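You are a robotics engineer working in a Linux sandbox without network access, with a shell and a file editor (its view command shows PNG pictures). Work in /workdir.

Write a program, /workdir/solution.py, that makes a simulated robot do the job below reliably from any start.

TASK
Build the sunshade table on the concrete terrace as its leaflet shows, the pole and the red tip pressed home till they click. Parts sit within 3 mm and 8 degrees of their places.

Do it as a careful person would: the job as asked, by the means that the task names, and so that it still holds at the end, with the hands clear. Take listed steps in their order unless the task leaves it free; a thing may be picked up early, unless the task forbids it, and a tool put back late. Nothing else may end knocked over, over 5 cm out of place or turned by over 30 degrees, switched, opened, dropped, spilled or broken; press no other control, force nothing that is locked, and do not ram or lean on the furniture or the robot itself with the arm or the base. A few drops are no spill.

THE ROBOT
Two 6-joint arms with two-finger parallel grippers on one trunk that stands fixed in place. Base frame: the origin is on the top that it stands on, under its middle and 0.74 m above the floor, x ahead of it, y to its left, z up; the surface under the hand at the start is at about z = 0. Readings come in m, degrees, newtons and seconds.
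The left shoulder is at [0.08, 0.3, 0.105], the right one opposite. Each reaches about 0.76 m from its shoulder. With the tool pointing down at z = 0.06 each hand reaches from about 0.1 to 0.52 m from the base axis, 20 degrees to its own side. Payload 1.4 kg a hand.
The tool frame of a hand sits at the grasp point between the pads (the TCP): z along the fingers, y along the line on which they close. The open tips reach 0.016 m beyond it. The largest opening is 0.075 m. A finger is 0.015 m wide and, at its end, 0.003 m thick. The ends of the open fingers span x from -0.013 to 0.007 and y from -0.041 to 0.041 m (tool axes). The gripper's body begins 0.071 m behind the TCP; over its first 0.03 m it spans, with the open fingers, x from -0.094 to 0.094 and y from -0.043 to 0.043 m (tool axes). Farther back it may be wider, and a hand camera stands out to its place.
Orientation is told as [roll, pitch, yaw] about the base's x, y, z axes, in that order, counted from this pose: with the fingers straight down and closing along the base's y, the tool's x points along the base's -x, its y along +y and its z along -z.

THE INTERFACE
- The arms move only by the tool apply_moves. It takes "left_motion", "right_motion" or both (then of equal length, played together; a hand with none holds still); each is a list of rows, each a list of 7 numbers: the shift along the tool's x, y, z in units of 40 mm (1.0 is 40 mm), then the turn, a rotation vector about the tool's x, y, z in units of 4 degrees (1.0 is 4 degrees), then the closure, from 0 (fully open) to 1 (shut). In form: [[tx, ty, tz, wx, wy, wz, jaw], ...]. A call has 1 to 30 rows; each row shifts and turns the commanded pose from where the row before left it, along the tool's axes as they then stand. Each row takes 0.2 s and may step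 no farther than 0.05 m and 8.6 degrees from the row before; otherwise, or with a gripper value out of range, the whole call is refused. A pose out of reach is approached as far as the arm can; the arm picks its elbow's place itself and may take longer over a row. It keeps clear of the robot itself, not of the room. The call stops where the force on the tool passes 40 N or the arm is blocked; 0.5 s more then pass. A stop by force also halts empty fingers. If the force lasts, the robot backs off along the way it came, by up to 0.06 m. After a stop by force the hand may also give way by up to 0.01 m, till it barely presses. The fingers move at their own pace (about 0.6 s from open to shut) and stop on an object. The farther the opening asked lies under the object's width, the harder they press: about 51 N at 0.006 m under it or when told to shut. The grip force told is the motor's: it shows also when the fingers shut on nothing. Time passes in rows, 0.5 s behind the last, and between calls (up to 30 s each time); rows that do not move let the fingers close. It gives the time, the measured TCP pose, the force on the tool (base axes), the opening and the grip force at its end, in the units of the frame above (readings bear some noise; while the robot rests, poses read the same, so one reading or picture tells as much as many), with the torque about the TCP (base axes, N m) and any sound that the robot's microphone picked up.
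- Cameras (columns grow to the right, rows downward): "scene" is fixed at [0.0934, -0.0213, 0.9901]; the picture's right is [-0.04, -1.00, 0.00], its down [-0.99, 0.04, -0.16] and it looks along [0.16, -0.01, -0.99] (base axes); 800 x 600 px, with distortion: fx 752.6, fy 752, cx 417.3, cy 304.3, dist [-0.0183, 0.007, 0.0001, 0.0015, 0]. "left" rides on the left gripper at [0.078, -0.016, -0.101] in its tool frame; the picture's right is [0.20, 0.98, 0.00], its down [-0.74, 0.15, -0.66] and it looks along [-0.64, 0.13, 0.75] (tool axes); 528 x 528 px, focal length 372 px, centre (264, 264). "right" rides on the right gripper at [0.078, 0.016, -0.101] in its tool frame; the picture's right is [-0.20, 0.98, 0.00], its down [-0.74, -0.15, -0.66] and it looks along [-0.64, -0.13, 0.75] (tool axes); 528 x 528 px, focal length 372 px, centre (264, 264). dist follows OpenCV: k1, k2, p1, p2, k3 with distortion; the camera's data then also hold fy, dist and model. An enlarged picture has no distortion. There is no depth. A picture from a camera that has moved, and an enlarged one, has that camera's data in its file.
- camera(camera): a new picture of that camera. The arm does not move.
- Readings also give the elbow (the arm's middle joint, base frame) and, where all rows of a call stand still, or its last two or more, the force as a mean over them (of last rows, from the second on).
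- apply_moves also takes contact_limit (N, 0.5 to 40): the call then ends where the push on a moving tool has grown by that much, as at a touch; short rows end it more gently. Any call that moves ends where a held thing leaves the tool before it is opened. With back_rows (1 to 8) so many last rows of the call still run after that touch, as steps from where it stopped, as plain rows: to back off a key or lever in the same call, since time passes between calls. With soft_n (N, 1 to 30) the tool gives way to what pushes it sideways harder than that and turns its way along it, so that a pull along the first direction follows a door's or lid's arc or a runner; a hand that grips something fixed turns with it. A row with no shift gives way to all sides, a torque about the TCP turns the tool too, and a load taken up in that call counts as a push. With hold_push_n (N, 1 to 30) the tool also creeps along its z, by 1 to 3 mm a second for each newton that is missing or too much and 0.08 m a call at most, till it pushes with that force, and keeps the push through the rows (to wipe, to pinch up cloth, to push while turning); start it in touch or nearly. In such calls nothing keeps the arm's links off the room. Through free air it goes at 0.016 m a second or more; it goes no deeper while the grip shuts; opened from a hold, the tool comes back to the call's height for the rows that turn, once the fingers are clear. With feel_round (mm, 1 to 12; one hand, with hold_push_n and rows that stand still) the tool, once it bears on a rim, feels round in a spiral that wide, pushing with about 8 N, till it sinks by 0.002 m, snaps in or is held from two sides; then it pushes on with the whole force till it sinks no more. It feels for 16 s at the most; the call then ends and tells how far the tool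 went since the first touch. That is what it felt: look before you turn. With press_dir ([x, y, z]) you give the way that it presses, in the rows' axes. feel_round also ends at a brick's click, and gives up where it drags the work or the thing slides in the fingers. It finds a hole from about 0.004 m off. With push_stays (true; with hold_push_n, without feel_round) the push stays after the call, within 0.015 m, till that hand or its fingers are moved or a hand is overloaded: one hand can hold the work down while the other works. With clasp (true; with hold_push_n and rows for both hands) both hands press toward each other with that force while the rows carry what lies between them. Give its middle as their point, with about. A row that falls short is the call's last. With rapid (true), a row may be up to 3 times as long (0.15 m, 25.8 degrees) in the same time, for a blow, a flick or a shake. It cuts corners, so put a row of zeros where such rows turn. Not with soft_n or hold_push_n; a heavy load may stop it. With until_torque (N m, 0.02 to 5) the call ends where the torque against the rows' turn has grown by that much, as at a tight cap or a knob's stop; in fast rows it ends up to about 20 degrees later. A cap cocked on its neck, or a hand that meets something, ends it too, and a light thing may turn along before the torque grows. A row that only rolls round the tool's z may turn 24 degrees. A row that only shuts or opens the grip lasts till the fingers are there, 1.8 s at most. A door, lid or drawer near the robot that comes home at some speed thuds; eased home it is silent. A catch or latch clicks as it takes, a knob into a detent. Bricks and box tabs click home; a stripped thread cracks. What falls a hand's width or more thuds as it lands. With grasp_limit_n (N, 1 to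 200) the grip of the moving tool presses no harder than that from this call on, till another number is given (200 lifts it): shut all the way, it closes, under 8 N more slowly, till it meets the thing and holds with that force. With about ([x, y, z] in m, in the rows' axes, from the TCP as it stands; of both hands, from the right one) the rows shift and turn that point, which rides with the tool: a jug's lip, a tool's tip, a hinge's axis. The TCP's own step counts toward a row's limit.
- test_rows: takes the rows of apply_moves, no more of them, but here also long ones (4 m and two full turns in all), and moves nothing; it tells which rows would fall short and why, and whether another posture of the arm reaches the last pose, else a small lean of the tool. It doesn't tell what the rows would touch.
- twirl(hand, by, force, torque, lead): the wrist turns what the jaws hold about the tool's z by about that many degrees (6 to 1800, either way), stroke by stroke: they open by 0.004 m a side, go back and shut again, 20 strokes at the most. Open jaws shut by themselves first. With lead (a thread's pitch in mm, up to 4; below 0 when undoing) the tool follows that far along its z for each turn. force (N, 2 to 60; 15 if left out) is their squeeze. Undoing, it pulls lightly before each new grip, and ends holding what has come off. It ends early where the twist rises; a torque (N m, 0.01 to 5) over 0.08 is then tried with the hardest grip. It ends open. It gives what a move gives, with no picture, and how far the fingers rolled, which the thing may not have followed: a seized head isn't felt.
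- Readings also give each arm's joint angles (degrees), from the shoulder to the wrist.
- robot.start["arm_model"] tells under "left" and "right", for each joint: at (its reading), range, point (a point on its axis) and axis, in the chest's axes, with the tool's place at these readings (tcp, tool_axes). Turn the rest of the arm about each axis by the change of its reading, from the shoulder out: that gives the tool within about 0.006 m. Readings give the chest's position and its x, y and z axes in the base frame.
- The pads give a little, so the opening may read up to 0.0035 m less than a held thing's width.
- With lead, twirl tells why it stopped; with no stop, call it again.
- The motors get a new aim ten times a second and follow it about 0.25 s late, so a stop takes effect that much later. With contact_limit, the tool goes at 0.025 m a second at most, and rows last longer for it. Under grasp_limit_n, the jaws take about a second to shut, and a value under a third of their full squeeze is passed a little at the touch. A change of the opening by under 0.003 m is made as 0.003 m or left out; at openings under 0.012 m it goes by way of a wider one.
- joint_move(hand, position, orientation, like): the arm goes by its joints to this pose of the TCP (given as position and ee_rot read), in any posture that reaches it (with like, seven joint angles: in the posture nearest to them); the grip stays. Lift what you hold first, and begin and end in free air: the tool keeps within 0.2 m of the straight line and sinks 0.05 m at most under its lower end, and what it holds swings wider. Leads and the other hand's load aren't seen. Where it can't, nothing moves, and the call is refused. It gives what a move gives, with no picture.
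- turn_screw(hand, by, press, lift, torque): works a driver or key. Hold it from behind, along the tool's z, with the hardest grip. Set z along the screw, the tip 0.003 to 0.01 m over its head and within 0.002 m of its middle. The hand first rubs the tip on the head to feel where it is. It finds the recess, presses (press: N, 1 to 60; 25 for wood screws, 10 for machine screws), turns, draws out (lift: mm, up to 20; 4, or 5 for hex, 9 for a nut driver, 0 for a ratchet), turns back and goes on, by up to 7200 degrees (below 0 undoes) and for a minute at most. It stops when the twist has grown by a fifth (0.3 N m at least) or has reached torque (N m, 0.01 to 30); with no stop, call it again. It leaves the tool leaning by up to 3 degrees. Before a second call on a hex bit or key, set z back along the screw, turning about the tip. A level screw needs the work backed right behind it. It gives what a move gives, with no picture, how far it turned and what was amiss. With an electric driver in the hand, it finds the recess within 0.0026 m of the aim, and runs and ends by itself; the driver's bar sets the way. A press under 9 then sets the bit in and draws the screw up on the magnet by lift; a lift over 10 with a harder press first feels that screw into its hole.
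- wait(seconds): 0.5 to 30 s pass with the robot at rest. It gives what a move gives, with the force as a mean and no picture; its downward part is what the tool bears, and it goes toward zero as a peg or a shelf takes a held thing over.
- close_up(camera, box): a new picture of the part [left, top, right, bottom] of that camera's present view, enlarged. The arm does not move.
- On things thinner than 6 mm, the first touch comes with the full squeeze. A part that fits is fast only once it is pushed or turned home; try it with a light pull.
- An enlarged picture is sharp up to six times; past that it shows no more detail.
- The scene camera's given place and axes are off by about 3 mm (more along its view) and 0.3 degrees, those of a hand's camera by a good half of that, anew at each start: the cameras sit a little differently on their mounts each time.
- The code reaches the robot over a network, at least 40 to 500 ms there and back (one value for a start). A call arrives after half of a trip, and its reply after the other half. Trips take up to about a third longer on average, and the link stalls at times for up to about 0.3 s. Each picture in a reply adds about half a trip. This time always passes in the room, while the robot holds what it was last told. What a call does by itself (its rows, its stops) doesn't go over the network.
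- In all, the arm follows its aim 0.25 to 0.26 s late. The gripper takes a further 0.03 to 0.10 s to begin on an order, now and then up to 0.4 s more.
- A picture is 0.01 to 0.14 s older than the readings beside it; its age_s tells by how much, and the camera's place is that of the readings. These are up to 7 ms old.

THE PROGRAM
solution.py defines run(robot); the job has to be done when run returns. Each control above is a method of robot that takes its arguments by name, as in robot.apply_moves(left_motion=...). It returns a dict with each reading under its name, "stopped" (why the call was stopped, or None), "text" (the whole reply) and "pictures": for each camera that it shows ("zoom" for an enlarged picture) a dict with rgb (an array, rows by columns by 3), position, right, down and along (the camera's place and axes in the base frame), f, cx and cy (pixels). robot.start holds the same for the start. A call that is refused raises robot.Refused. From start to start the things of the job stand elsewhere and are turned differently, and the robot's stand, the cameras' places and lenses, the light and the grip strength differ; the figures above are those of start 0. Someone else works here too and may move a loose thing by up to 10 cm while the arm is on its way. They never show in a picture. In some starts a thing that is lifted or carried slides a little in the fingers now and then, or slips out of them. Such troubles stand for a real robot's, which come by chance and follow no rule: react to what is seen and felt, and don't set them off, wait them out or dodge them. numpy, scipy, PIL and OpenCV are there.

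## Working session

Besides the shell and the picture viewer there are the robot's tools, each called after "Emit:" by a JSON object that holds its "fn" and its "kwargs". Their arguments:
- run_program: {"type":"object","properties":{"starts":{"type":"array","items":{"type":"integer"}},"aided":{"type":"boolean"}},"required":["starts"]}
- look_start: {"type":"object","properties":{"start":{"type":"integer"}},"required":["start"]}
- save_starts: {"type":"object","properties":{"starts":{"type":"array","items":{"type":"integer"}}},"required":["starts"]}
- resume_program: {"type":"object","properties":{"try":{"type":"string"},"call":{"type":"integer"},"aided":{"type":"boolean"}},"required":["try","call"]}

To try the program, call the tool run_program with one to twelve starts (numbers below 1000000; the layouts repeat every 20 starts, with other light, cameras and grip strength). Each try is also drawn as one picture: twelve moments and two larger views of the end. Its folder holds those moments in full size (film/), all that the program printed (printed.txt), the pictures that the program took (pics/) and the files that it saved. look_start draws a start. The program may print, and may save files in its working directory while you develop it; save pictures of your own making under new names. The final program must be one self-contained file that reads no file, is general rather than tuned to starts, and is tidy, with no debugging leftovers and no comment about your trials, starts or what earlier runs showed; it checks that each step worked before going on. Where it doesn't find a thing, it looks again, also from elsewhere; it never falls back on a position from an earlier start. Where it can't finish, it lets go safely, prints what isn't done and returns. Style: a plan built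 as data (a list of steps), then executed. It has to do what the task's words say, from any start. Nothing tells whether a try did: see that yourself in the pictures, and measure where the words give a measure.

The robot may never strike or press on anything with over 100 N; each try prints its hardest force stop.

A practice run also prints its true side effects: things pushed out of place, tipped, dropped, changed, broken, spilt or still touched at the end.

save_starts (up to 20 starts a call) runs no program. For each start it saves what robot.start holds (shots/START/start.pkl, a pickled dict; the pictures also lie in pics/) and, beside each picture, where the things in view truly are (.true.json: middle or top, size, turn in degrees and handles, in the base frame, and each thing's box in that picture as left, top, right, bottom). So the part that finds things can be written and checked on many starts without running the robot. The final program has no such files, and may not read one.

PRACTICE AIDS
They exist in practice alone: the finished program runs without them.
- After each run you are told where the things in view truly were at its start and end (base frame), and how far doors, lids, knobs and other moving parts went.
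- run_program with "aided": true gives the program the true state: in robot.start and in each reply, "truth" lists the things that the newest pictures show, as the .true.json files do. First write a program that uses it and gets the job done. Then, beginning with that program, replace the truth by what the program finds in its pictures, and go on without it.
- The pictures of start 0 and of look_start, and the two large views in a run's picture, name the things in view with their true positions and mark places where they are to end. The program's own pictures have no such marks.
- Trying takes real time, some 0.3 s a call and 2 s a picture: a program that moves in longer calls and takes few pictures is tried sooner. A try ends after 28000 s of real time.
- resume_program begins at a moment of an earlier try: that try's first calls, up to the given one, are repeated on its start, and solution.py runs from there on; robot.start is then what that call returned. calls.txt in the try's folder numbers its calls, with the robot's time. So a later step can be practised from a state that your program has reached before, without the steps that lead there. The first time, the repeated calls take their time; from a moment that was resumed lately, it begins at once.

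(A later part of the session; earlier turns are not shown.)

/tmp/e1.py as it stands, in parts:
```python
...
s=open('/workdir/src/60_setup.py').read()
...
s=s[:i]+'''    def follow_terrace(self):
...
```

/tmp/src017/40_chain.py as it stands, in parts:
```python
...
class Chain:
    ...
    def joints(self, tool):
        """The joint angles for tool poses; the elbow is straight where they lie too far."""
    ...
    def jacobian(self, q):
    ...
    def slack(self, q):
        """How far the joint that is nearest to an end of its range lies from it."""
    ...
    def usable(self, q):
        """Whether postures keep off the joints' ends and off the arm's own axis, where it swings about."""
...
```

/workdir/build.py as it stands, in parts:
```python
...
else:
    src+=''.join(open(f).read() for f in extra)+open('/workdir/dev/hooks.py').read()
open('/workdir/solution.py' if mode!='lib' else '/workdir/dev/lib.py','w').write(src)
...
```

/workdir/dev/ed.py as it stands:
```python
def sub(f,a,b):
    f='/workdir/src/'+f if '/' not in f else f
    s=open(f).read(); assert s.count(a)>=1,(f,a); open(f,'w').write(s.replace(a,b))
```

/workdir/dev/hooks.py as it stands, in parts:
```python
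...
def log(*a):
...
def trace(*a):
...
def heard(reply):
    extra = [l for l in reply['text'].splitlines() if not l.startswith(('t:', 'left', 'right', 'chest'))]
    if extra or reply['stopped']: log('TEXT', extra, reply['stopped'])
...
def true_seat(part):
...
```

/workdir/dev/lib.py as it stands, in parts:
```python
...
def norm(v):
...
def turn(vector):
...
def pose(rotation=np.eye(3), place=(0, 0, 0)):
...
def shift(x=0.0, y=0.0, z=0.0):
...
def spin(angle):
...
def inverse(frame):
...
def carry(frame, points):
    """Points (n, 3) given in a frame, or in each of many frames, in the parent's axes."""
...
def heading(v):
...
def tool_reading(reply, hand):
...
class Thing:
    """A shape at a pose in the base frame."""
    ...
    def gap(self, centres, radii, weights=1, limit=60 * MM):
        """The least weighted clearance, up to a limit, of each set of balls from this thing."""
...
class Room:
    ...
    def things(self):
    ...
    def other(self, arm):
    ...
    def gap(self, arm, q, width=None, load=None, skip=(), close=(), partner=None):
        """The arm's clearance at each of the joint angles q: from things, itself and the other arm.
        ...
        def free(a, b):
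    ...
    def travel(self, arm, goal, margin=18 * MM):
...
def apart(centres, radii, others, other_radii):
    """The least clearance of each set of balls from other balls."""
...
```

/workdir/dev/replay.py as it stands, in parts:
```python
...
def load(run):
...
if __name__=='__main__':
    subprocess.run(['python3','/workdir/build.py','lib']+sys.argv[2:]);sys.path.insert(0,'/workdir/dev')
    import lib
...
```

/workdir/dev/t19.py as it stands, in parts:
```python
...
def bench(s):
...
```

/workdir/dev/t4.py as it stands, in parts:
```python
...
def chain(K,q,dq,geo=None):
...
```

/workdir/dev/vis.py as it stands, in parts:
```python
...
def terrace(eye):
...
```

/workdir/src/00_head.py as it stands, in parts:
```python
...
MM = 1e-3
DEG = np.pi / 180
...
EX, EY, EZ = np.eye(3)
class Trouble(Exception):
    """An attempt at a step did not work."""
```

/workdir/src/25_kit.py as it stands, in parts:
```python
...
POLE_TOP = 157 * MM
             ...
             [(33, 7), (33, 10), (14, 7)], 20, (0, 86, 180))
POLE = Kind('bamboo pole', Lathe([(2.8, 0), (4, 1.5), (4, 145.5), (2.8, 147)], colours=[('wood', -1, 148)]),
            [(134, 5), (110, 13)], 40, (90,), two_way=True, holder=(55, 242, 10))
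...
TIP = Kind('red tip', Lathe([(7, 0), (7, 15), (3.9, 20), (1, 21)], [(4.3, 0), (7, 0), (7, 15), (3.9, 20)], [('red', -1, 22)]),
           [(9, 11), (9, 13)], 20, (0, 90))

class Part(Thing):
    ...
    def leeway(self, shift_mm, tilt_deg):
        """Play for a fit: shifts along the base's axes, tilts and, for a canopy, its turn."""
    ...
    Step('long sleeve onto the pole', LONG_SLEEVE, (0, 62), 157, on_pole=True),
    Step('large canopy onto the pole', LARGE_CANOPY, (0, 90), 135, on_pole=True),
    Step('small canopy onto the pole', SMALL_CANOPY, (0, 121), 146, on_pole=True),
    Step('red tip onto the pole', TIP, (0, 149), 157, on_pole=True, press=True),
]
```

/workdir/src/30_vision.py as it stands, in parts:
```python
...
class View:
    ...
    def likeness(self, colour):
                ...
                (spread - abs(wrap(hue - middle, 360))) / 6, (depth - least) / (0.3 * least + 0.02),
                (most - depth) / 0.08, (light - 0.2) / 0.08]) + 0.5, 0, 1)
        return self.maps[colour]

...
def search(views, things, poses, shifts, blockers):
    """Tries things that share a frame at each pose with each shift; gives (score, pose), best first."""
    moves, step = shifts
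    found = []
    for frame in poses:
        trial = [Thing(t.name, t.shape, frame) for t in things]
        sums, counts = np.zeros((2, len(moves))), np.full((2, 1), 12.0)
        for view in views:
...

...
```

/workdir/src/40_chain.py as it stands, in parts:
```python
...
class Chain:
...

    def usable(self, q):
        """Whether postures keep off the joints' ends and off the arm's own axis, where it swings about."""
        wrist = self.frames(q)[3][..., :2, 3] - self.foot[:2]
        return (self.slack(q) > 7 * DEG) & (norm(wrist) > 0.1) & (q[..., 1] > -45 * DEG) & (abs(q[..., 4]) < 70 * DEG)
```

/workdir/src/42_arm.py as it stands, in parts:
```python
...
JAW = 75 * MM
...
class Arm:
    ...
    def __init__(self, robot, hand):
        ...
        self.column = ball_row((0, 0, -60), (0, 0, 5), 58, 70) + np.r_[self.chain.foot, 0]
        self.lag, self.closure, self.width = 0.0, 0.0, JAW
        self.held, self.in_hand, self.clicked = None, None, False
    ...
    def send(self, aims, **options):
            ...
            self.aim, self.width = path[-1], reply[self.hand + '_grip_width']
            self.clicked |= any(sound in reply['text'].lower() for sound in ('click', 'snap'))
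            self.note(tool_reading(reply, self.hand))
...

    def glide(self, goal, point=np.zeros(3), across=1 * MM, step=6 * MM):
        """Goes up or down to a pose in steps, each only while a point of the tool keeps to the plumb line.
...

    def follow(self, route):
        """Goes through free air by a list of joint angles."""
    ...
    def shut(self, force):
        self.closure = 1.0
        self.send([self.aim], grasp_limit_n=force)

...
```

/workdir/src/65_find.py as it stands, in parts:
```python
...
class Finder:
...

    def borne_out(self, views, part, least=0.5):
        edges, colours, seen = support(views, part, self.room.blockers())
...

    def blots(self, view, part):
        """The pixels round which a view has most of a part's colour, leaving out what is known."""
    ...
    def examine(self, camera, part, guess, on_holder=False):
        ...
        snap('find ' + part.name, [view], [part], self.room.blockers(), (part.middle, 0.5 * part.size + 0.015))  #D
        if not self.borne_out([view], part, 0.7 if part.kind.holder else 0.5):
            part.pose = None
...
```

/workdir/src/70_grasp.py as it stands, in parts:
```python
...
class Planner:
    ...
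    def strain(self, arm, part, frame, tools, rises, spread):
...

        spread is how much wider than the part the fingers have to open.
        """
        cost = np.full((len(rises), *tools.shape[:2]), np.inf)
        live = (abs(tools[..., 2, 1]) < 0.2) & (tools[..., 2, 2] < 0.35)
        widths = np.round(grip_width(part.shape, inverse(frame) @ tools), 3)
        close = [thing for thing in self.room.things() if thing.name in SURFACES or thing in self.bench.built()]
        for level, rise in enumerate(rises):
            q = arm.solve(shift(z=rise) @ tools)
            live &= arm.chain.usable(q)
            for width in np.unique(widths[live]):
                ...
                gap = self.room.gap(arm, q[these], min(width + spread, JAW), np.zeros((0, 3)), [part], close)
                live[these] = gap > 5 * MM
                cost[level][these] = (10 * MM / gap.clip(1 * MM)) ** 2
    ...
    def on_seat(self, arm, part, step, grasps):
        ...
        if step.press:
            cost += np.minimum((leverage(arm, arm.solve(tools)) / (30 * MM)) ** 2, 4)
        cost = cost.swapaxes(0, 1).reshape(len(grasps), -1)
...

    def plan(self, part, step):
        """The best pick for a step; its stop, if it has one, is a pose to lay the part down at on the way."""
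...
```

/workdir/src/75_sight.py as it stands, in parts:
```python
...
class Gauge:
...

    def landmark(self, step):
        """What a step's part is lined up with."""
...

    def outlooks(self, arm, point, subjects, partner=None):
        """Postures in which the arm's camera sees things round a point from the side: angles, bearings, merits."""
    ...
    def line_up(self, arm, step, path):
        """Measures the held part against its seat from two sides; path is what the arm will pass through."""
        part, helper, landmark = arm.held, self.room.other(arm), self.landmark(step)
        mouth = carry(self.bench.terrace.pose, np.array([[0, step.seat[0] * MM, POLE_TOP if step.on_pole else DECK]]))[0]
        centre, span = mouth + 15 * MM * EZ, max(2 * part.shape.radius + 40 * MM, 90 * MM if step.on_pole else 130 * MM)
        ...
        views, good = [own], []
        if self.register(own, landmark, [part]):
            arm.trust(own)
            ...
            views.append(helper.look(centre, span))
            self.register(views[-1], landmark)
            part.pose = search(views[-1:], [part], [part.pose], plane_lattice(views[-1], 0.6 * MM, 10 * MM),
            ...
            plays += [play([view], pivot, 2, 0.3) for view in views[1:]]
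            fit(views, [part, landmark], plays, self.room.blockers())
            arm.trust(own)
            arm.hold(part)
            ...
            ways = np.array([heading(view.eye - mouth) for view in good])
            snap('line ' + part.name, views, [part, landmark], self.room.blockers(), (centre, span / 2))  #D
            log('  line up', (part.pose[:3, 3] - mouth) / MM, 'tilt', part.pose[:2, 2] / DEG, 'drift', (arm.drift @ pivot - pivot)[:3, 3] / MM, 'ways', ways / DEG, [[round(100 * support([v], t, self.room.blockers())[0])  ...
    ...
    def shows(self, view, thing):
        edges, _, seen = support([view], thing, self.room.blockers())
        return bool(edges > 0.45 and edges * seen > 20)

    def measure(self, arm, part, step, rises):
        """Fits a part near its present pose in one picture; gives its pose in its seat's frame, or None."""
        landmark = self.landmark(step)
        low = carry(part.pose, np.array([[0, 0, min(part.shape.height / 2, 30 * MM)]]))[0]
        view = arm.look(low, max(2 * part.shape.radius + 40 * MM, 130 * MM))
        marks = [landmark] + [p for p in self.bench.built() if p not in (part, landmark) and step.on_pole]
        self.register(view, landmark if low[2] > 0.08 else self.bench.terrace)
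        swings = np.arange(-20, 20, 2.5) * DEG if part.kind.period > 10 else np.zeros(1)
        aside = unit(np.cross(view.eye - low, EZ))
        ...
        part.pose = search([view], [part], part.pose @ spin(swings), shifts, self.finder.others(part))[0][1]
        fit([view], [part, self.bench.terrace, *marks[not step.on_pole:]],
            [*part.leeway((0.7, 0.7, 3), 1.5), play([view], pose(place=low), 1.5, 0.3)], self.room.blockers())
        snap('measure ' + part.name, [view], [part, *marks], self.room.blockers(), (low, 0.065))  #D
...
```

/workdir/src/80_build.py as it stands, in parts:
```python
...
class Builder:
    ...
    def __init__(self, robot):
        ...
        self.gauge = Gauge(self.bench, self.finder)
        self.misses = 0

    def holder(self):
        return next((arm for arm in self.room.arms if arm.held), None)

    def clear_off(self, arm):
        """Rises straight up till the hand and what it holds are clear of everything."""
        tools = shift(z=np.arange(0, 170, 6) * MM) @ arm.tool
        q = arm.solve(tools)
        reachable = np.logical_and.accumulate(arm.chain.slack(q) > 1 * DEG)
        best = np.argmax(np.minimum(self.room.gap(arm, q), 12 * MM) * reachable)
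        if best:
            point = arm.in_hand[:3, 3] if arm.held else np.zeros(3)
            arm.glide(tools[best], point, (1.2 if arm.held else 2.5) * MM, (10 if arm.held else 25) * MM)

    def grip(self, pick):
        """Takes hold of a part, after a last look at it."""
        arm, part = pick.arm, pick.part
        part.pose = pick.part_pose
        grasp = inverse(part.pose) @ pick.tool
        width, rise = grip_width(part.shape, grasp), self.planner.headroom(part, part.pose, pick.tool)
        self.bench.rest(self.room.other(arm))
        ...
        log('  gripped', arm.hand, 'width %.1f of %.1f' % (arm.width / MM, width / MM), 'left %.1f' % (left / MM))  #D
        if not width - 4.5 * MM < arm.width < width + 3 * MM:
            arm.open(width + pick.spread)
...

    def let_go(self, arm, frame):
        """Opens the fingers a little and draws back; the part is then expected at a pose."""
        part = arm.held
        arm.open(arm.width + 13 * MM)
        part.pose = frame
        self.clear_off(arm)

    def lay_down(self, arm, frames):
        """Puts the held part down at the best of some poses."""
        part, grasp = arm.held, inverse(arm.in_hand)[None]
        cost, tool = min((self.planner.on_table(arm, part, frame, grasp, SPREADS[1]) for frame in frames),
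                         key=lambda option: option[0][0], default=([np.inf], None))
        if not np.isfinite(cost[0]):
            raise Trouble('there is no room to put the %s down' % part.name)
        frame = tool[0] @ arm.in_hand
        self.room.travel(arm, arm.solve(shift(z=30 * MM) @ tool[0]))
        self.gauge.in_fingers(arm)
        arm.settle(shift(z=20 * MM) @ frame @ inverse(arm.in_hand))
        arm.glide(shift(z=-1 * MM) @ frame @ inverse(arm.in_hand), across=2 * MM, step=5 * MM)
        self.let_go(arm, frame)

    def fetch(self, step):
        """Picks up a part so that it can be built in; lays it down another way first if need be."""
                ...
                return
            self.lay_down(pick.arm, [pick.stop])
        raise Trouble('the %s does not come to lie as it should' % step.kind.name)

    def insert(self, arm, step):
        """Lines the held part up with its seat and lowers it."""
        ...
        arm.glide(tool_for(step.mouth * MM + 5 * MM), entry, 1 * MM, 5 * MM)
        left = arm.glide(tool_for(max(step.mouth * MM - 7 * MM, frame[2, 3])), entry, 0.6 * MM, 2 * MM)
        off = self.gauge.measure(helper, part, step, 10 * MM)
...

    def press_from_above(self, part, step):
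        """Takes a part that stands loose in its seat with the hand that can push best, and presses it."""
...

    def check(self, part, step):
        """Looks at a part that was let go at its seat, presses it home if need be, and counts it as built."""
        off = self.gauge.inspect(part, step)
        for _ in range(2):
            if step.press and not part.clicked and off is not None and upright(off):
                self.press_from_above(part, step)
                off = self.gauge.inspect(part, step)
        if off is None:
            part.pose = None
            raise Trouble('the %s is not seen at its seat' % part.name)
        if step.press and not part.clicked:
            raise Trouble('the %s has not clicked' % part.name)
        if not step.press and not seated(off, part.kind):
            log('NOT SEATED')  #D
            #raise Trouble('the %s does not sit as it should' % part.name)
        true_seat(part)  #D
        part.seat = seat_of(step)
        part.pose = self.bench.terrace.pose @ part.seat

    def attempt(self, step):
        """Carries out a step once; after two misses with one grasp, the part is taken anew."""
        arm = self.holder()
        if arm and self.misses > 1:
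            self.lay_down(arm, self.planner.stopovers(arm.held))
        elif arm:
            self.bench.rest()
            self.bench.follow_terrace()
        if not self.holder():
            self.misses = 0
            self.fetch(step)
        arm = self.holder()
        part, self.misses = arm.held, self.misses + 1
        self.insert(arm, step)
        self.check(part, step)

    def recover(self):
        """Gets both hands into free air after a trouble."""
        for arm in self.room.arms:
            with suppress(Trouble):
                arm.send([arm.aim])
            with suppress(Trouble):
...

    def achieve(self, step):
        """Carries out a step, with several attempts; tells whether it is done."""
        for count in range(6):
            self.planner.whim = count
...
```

View /workdir/view/a.png

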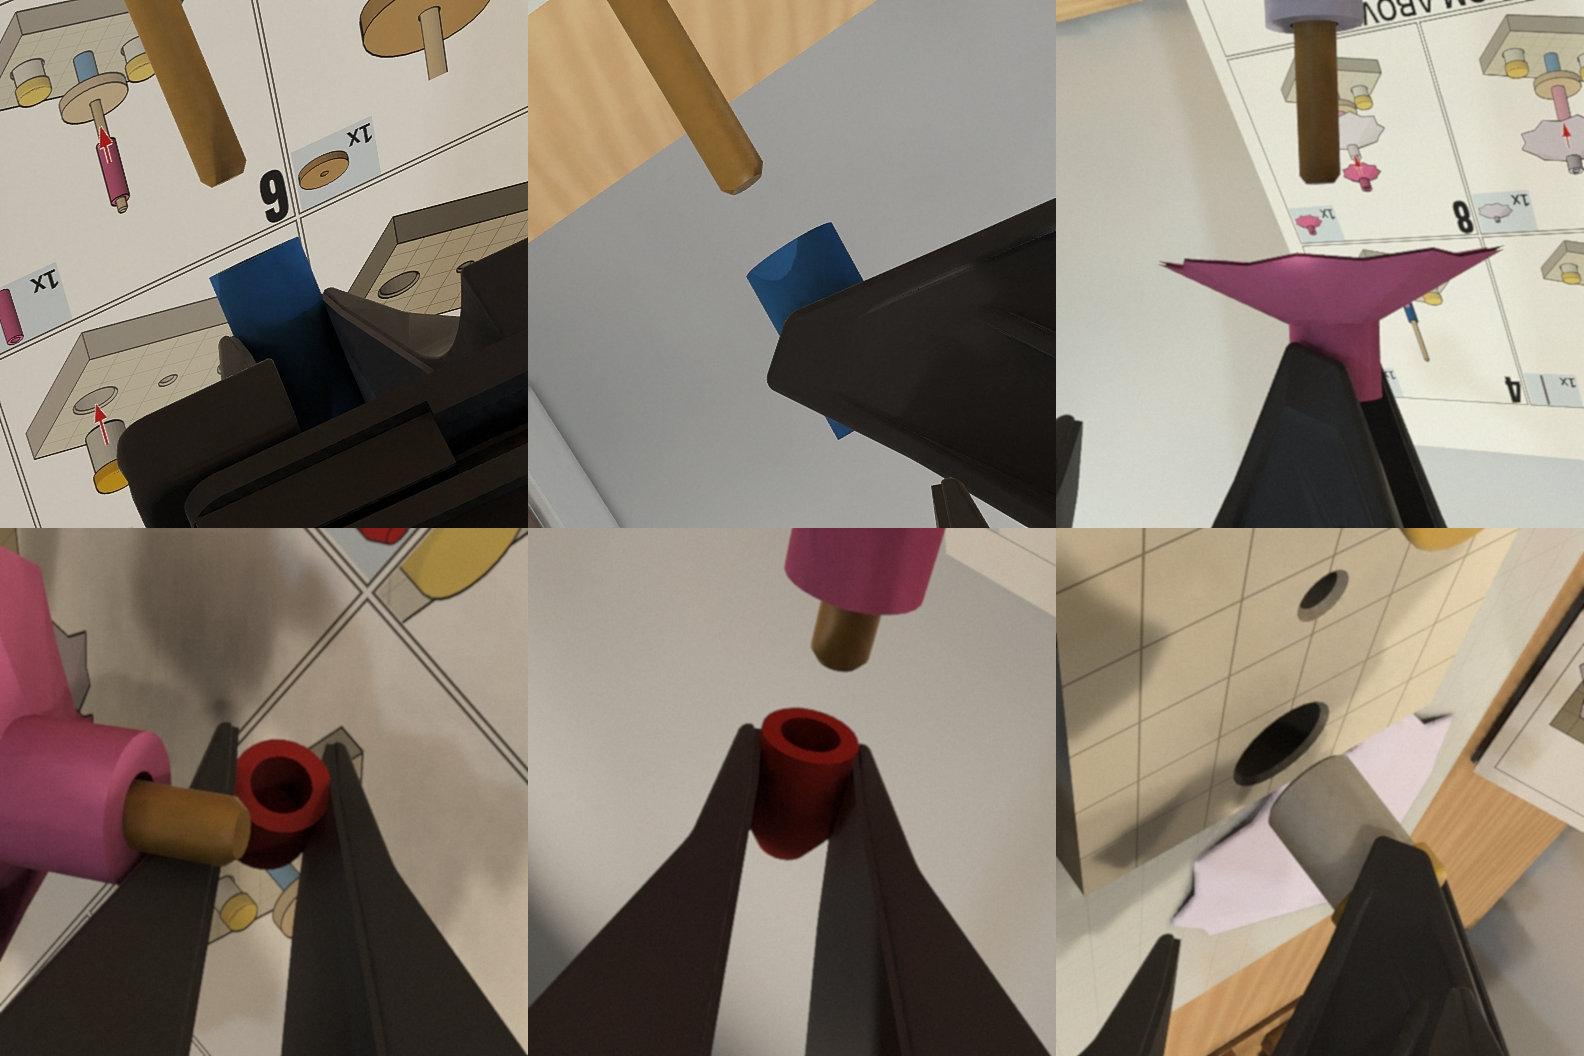

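```bash
cd /workdir; cat > /tmp/e3.py <<'E'
import sys;sys.path.insert(0,'/workdir/dev')
from ed import sub
def between(f,a,b,new):
    f='/workdir/src/'+f;s=open(f).read();i=s.index(a);j=s.index(b,i) if b else len(s);open(f,'w').write(s[:i]+new+s[j:])
# kit
sub('25_kit.py','[(2.8, 0), (4, 1.5), (4, 145.5), (2.8, 147)]','[(3, 0), (4, 1), (4, 146), (3, 147)]')
sub('25_kit.py','(0, 90), 135,','(0, 88), 133,');sub('25_kit.py','(0, 121), 146,','(0, 118), 145,');sub('25_kit.py','(0, 149), 157','(0, 147.5), 157')
sub('25_kit.py','[(9, 11), (9, 13)], 20','[(11, 12), (9, 13), (8, 15)], 20')
# search with riders
sub('30_vision.py','''    """Tries things that share a frame at each pose with each shift; gives (score, pose), best first."""
    moves, step = shifts
    found = []
    for frame in poses:
        trial = [Thing(t.name, t.shape, frame) for t in things]
''','''    """Tries a thing at each pose with each shift, any further things with it; gives (score, pose), best first."""
    moves, step = shifts
    riding = [np.eye(4) if thing.pose is None else inverse(things[0].pose) @ thing.pose for thing in things]
    found = []
    for frame in poses:
        trial = [Thing(thing.name, thing.shape, frame @ offset) for thing, offset in zip(things, riding)]
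''')
sub('30_vision.py','(light - 0.2) / 0.08','(light - 0.14) / 0.08')
# arm
sub('42_arm.py','''self.lag, self.closure, self.width = 0.0, 0.0, JAW''','''self.lag, self.closure, self.width, self.wrench = 0.0, 0.0, JAW, np.zeros(6)''')
sub('42_arm.py','''            self.clicked |=''','''            self.wrench = np.r_[reply[self.hand + '_wrist_force'], reply[self.hand + '_ft_torque']]
            self.clicked |=''')
between('42_arm.py','    def glide(','    def follow(','''    def glide(self, goal, point=np.zeros(3), across=1 * MM, step=6 * MM, snug=False):
        """Goes up or down to a pose in steps, each only while a point of the tool keeps to the plumb line.

        Gives the height that is left: more than a millimetre or so if something is in the way.
        With snug, the held part is in a close fit, and is wriggled where it sticks.
        """
        way = np.sign(self.miss(goal, point)[0][2])
        least, unanswered, waited, pushes = np.inf, 0.0, 0, [5, 3.5, 2.5] * snug
        for _ in range(200):
            move, swing = self.miss(goal, point)
            left = way * move[2]
            trace('glide', move / MM, swing / DEG, self.wrench[:3])  #D
            if left < least - 0.7 * MM:
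                least, unanswered = left, 0.0
            if left < 1 * MM:
                break
            if unanswered > 22 * MM or unanswered > 5 * MM and -way * self.wrench[2] > 4 + way:
                self.relax()
                if left < 3 * MM or not pushes:
                    break
                self.wriggle(point, way * pushes.pop())
                move, unanswered = self.miss(goal, point)[0], 0.0
                log('  wriggled from %.1f to' % (left / MM), move / MM)  #D
                if way * move[2] < left - 1.5 * MM:
                    goal, pushes = shift(*-move[:2]) @ goal, [5, 3.5, 2.5]
                continue
            waited = 0 if norm(move[:2]) < across * (1 + 0.15 * waited) else waited + 1
            advance = 0 if waited else np.clip(left, 1.5 * MM, step)
            unanswered += advance
            self.nudge(np.r_[0.75 * move[:2], way * advance], 0.3 * swing * (norm(swing) > 0.7 * DEG), point)
        return left

    def straining(self, aim, wrenches):
        """Aims, from a given one, at which the soft joints give the tool so much more force and torque."""
        return self.chain.tool(self.chain.joints(aim) + wrenches @ self.chain.jacobian(self.q) / STIFFNESS)

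    def pushing(self, aim, forces, point):
        return self.straining(aim, np.concatenate([forces, np.cross(self.reading[:3, :3] @ point, forces)], -1))

    def relax(self):
        """Takes the strain out of the joints, so that the hand stays put when it comes free."""
        for _ in range(3):
            self.send([self.aim] * 4)
            trace('relax', self.wrench[:3], self.wrench[3:] * 10, self.tool[:3, 3] / MM)  #D
            strained = norm(self.wrench[:3])
            self.send(self.straight(self.straining(self.aim, 0.9 * self.wrench)))
            if strained < 5:
                break

    def wriggle(self, point, push):
        """Pushes a point of the tool up or down with a force that leans every way in turn."""
        beat = np.arange(1, 23)
        lean = 0.65 * abs(push) * np.clip(np.minimum(beat - 1, 22 - beat) / 3, 0, 1)
        forces = np.c_[lean * np.cos(beat * np.pi / 4), lean * np.sin(beat * np.pi / 4), push * np.minimum(beat / 3, 1)]
        self.send(self.pushing(self.aim, forces, point))
        self.relax()

    def press(self, point, most):
        """Presses a point of the tool straight down, harder and harder till something clicks; tells whether it did."""
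        self.relax()
        slack, start, self.clicked = self.aim, self.tool[2, 3], False
        for force in np.arange(3, most + 1, 3):
            self.send(self.straight(self.pushing(slack, -force * EZ, point), 4 * MM))
            trace('press', force, self.tool[:3, 3] / MM, self.wrench[:3])  #D
            if self.clicked or self.tool[2, 3] < start - 18 * MM:
                break
        self.relax()
        return self.clicked

''')
# planner
sub('70_grasp.py','''        cost = np.full((len(rises), *tools.shape[:2]), np.inf)
        live = (abs(tools[..., 2, 1]) < 0.2) & (tools[..., 2, 2] < 0.35)
''','''        cost = np.full((len(rises), *tools.shape[:2]), np.inf)
        care = 0.4 if arm.held else 1
        live = (care * abs(tools[..., 2, 1]) < 0.2) & (tools[..., 2, 2] < 0.35)
''')
sub('70_grasp.py','live &= arm.chain.usable(q)','live &= arm.chain.usable(q, care)')
sub('70_grasp.py','live[these] = gap > 5 * MM','live[these] = gap > care * 5 * MM')
sub('70_grasp.py','''        spread is how much wider than the part the fingers have to open.
''','''        spread is how much wider than the part the fingers have to open.  Margins shrink once it is held.
''')
sub('70_grasp.py','/ (30 * MM)) ** 2, 4)','/ (30 * MM)) ** 2, 30)')
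sub('40_chain.py','def usable(self, q):','def usable(self, q, care=1):')
sub('40_chain.py','''return (self.slack(q) > 7 * DEG) & (norm(wrist) > 0.1) & (q[..., 1] > -45 * DEG) & (abs(q[..., 4]) < 70 * DEG)''',
'''spare = np.minimum.reduce([self.slack(q), q[..., 1] + 52 * DEG, 77 * DEG - abs(q[..., 4])])
        return (spare > care * 7 * DEG) & (norm(wrist) > 0.085 + care * 0.015)''')
# finder
between('65_find.py','    def borne_out','    def blots','''    def borne_out(self, views, part, least, colour=0.25):
        """Whether enough of a part's edges show, and beyond that some more edges or its colour."""
        edges, colours, seen = support(views, part, self.room.blockers())
        log('  support', part.name, '%.2f %.2f %d' % (edges, colours, seen))  #D
        return seen > 15 and edges > least and edges + colours > least + colour

''')
sub('65_find.py','0.7 if part.kind.holder else 0.5):','0.7 if part.kind.holder else 0.5, 0.55):')
# gauge
between('75_sight.py','    def landmark(','    def outlooks(','''    def landmarks(self, step):
        """What a step's part is lined up with: the terrace, or the pole and what sits high on it."""
        if not step.on_pole:
            return [self.bench.terrace]
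        return [part for part in self.bench.built() if part.seat[2, 3] + part.shape.height > POLE_TOP - 50 * MM]

    def register(self, view, marks, riders=()):
        """Shifts a view, and things that ride with its camera, till it shows landmarks in their places."""
        blockers = [thing for thing in self.room.blockers() if thing not in marks]
        if sum(len(view.outline(mark, blockers + marks)[0]) for mark in marks) < 30:
            return False
        found = search([view], marks, [marks[0].pose], plane_lattice(view, 0.6 * MM, 9 * MM), blockers)[0][1]
        for item in view, *riders:
            item.pose = marks[0].pose @ inverse(found) @ item.pose
        return True

''')
sub('75_sight.py','''        part, helper, landmark = arm.held, self.room.other(arm), self.landmark(step)
''','''        part, helper, marks = arm.held, self.room.other(arm), self.landmarks(step)
        landmark = marks[0]
''')
sub('75_sight.py','self.register(own, landmark, [part])','self.register(own, marks, [part])')
sub('75_sight.py','self.register(views[-1], landmark)','self.register(views[-1], marks)')
sub('75_sight.py','''            fit(views, [part, landmark], plays, self.room.blockers())
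''','''            plays += [loose for mark in marks[1:] for loose in mark.leeway(0.3, 1)]
            fit(views, [part, *marks], plays, self.room.blockers())
''')
sub('75_sight.py',"views, [part, landmark], self.room.blockers(), (centre","views, [part, *marks], self.room.blockers(), (centre")
sub('75_sight.py','edges * seen > 20','edges * seen > 14')
between('75_sight.py','        landmark = self.landmark(step)\n        low','        swings = np.arange(-20','''        low = carry(part.pose, np.array([[0, 0, min(part.shape.height / 2, 30 * MM)]]))[0]
        view = arm.look(low, max(2 * part.shape.radius + 40 * MM, 130 * MM))
        marks = [self.bench.terrace, *self.bench.built()]
        self.register(view, self.landmarks(step) if low[2] > 0.09 else marks)
''')
sub('75_sight.py','[part, self.bench.terrace, *marks[not step.on_pole:]],\n            [','[part, *marks], [')
# builder
between('80_build.py','    def clear_off(','    def grip(','''    def clear_off(self, arm):
        """Rises straight up till the hand and what it holds are clear of everything."""
        tools = shift(z=np.arange(0, 170, 6) * MM) @ arm.tool
        q = arm.solve(tools)
        reachable = np.logical_and.accumulate(arm.chain.slack(q) > 1 * DEG)
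        best = np.argmax(np.minimum(self.room.gap(arm, q), 12 * MM) + reachable)
        if not best:
            return
        if arm.held:
            left = arm.glide(tools[best], arm.in_hand[:3, 3], 1.2 * MM, 10 * MM, snug=True)
        else:
            left = arm.glide(tools[best], across=2.5 * MM, step=15 * MM)
        if left > 6 * MM:
            raise Trouble('the %s hand does not come free' % arm.hand)

''')
sub('80_build.py','if not width - 4.5 * MM < arm.width','if not 0.85 * width - 2.5 * MM < arm.width')
between('80_build.py','    def let_go(','    def fetch(','''    def let_go(self, arm, frame):
        """Opens the fingers a little and draws back; the part is then expected at a pose."""
        part = arm.held
        arm.relax()
        arm.open(arm.width + 13 * MM)
        part.pose = frame
        self.clear_off(arm)

    def lay_down(self, arm, wanted=None):
        """Puts the held part down: at the pose wanted if it can, else wherever it goes best."""
        part = arm.held
        frame, tool = self.planner.drop_off(arm, wanted)
        self.room.travel(arm, arm.solve(shift(z=30 * MM) @ tool))
        with suppress(Trouble):
            self.gauge.in_fingers(arm)
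        arm.settle(shift(z=15 * MM) @ frame @ inverse(arm.in_hand))
        arm.glide(shift(z=-2 * MM) @ frame @ inverse(arm.in_hand), across=2 * MM, step=4 * MM)
        self.let_go(arm, frame)

''')
sub('70_grasp.py','''    def plan(self''','''    def drop_off(self, arm, wanted):
        """A pose for the held part at rest, the one wanted if possible, and the tool's pose there."""
        part, grasp = arm.held, inverse(arm.in_hand)[None]
        for frames in [] if wanted is None else [wanted], self.stopovers(part):
            for lift in shift(z=np.array([0, 2, 5, 12]) * MM):
                options = [self.on_table(arm, part, lift @ frame, grasp, SPREADS[1]) for frame in frames]
                cost, tools = min(options, key=lambda option: option[0][0], default=([np.inf], None))
                if np.isfinite(cost[0]):
                    return inverse(lift) @ tools[0] @ arm.in_hand, tools[0]
        raise Trouble('there is no room to put the %s down' % part.name)

    def plan(self''')
sub('80_build.py','self.lay_down(pick.arm, [pick.stop])','self.lay_down(pick.arm, pick.stop)')
between('80_build.py','        left = arm.glide(tool_for(max(step.mouth','    def press_from_above','''        left = arm.glide(tool_for(max(step.mouth * MM - 7 * MM, frame[2, 3])), entry, 0.6 * MM, 2 * MM, snug=True)
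        off = self.gauge.measure(helper, part, step, 10 * MM)
        part.pose = arm.tool @ arm.in_hand
        log('  entered, left %.1f' % (left / MM))  #D
        depth = 7 * MM - left if off is None else (step.mouth - step.seat[1]) * MM - off[2, 3]
        if depth < 2.5 * MM or off is not None and norm(off[:2, 3]) > 2.5 * MM:
            raise Trouble('the %s has not found its way in' % part.name)
        line = shift(*-arm.miss(tool_for(frame[2, 3]), entry)[0][:2])
        left = arm.glide(line @ tool_for(frame[2, 3]), entry, 0.8 * MM, 6 * MM, snug=not step.press)
        log('  lowered, left %.1f' % (left / MM), 'drop %.0f' % (frame[2, 3] / MM - step.seat[1]), 'lever %.0f' % (leverage(arm, arm.q) / MM))  #D
        if step.press and leverage(arm, arm.q) < 90 * MM:
            self.press(arm)
        self.placed = part
        self.let_go(arm, shift(z=step.seat[1] * MM - frame[2, 3]) @ frame)

    def press(self, arm):
        arm.shut(200)
        arm.held.clicked = arm.press(arm.in_hand[:3, 3], 39)

''')
between('80_build.py','    def check(','    def achieve(','''    def check(self, part, step):
        """Sees to it that a part let go at its seat sits there, pressed home if need be; then it counts as built."""
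        off = np.eye(4) if part.clicked else self.gauge.inspect(part, step)
        if off is None:
            expected, part.pose = part.pose, None
            try:
                self.finder.survey(part.kind)
            finally:
                self.placed, part.pose = (part, expected) if part.pose is None else (None, part.pose)
            raise Trouble('the %s is not seen at its seat' % part.name)
        if step.press and not part.clicked and upright(off):
            self.press_from_above(part, step)
            if not part.clicked:
                raise Trouble('the %s has not clicked' % part.name)
        self.placed = None
        if not part.clicked and not seated(off, part.kind):
            self.take(self.planner.plan(part, step))
            raise Trouble('the %s did not sit as it should' % part.name)
        true_seat(part)  #D
        part.seat = seat_of(step) @ spin(heading(off[:, 0]))
        part.pose = self.bench.terrace.pose @ part.seat

    def attempt(self, step):
        """Carries a step on from where it stands; after two misses with one grasp, the part is taken anew."""
        arm = self.holder()
        if arm and self.misses > 1:
            self.lay_down(arm)
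        elif arm:
            self.bench.rest()
            self.bench.follow_terrace()
        if not self.holder() and not self.placed:
            self.fetch(step)
        if self.holder():
            self.misses += 1
            self.insert(self.holder(), step)
        self.check(self.placed, step)

    def recover(self):
        """Gets both hands into free air after a trouble; what can't be lifted, or is at its seat, is let go."""
        for arm in self.room.arms:
            with suppress(Trouble):
                arm.send([arm.aim] * 3)
                if arm.held and arm.width < 0.5 * grip_width(arm.held.shape, inverse(arm.in_hand)):
                    arm.held.pose = None
                    arm.open(20 * MM)
                if arm.held and arm.clicked:
                    arm.held.clicked, self.placed = True, arm.held
                if not arm.held or arm.held is not self.placed:
                    self.clear_off(arm)
                    continue
            with suppress(Trouble):
                if arm.held:
                    self.placed = arm.held if norm((arm.held.pose - self.bench.terrace.pose)[:2, 3]) < 0.06 else None
                    self.let_go(arm, arm.held.pose)
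                else:
                    arm.open(arm.width + 8 * MM)
                    self.clear_off(arm)

''')
between('80_build.py','    def fetch(','    def insert(','''    def take(self, pick):
        """Picks a part up, and lays it down again if the pick is to that end."""
        if pick.arm is None:
            raise Trouble('no grasp reaches it')
        self.misses = 0
        self.grip(pick)
        self.clear_off(pick.arm)
        self.gauge.in_fingers(pick.arm)
        if pick.stop is not None:
            self.lay_down(pick.arm, pick.stop)

    def fetch(self, step):
        """Gets a step's part into a hand in such a way that it can be built in."""
        for _ in range(4):
            picks = [self.planner.plan(part, step) for part in self.finder.survey(step.kind)]
            self.take(min(picks, key=lambda pick: pick.cost))
            if self.holder():
                return
        raise Trouble('the %s does not come to lie as it should' % step.kind.name)

''')
sub('80_build.py','        self.misses = 0\n\n    def holder','        self.misses, self.placed = 0, None\n\n    def holder')
sub('80_build.py','self.lay_down(arm, self.planner.stopovers(arm.held))','self.lay_down(arm)')
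sub('80_build.py','for count in range(6):','for count in range(8):')
sub('42_arm.py','''        self.closure = 1.0
''','''        self.closure, self.clicked = 1.0, False
''')
sub('42_arm.py','slack, start, self.clicked = self.aim, self.tool[2, 3], False','slack, start = self.aim, self.tool[2, 3]')
sub('/workdir/dev/hooks.py',"l.startswith(('t:', 'left', 'right', 'chest'))","l.startswith(('t:', 'left_', 'right_', 'chest', 'stops so far'))")
E
python3 /tmp/e3.py; python3 build.py lib; cat > dev/t25.py <<'E'
import sys;sys.path.insert(0,'dev')
from t19 import *
from replay import *
st,calls=load('runs/018_start2')
b=bench(2);arm=b.arms[1];b.choose_rests();b.arms[0].q=b.rests[b.arms[0]][0]
for i in (704,707,709,741,756,761):
    q=arm.chain.joints(tool_reading(calls[i][2],'right'));c,r=arm.balls(q[None],.034)
    up,hand=len(LINKS[0]),sum(map(len,LINKS));fore=up+len(LINKS[1])
    print(i,q/DEG,'hand-upper %.1f hand-col %.1f wrist-upper %.1f wrist-col %.1f'%tuple(1e3*apart(c[:,a:e],r[a:e],*n)[0] for a,e in((hand,None),(fore,hand)) for n in((c[:,:up],r[:up]),(arm.column[:,:3],arm.column[:,3]))), 'boom %.1f'%(1e3*b.room.bounds[0].gap(c,r)[0]),arm.frames(q)[3][:3,3]*1e3,arm.frames(q)[2][:3,3]*1e3)
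E
python3 dev/t25.py
```

```text
lib 1999 lines
704 [ 73.6 -30.4 134.7  40.2  14.   15.9] hand-upper 96.3 hand-col 44.5 wrist-upper 104.3 wrist-col 105.0 boom 38.8 [ 109.2 -133.4  210. ] [  97.1 -174.5  270.3]
707 [ 74.  -29.1 136.2  36.4  13.9  16. ] hand-upper 104.9 hand-col 51.6 wrist-upper 101.4 wrist-col 101.3 boom 36.9 [ 108.8 -130.2  202.2] [  96.7 -172.5  261.6]
709 [ 74.1 -29.2 137.2  36.1  14.1  16.2] hand-upper 104.5 hand-col 47.8 wrist-upper 98.3 wrist-col 97.3 boom 36.7 [ 107.9 -132.2  197.9] [  96.1 -173.9  257.7]
741 [ 73.8 -28.4 136.9  35.6  13.5  16. ] hand-upper 105.8 hand-col 49.6 wrist-upper 99.3 wrist-col 98.8 boom 37.6 [ 109.5 -130.1  197.2] [  97.4 -171.7  257.1]
756 [ 72.  -21.8 130.1  42.4  10.6  15.6] hand-upper 97.0 hand-col 53.8 wrist-upper 118.9 wrist-col 125.8 boom 44.8 [ 121.3 -112.1  206.6] [ 110.1 -146.6  271. ]
761 [ 71.4 -20.3 134.4  36.5  10.2  14.9] hand-upper 104.9 hand-col 51.8 wrist-upper 107.5 wrist-col 111.5 boom 47.3 [ 122.4 -115.2  185.6] [ 110.8 -149.7  250. ]
```

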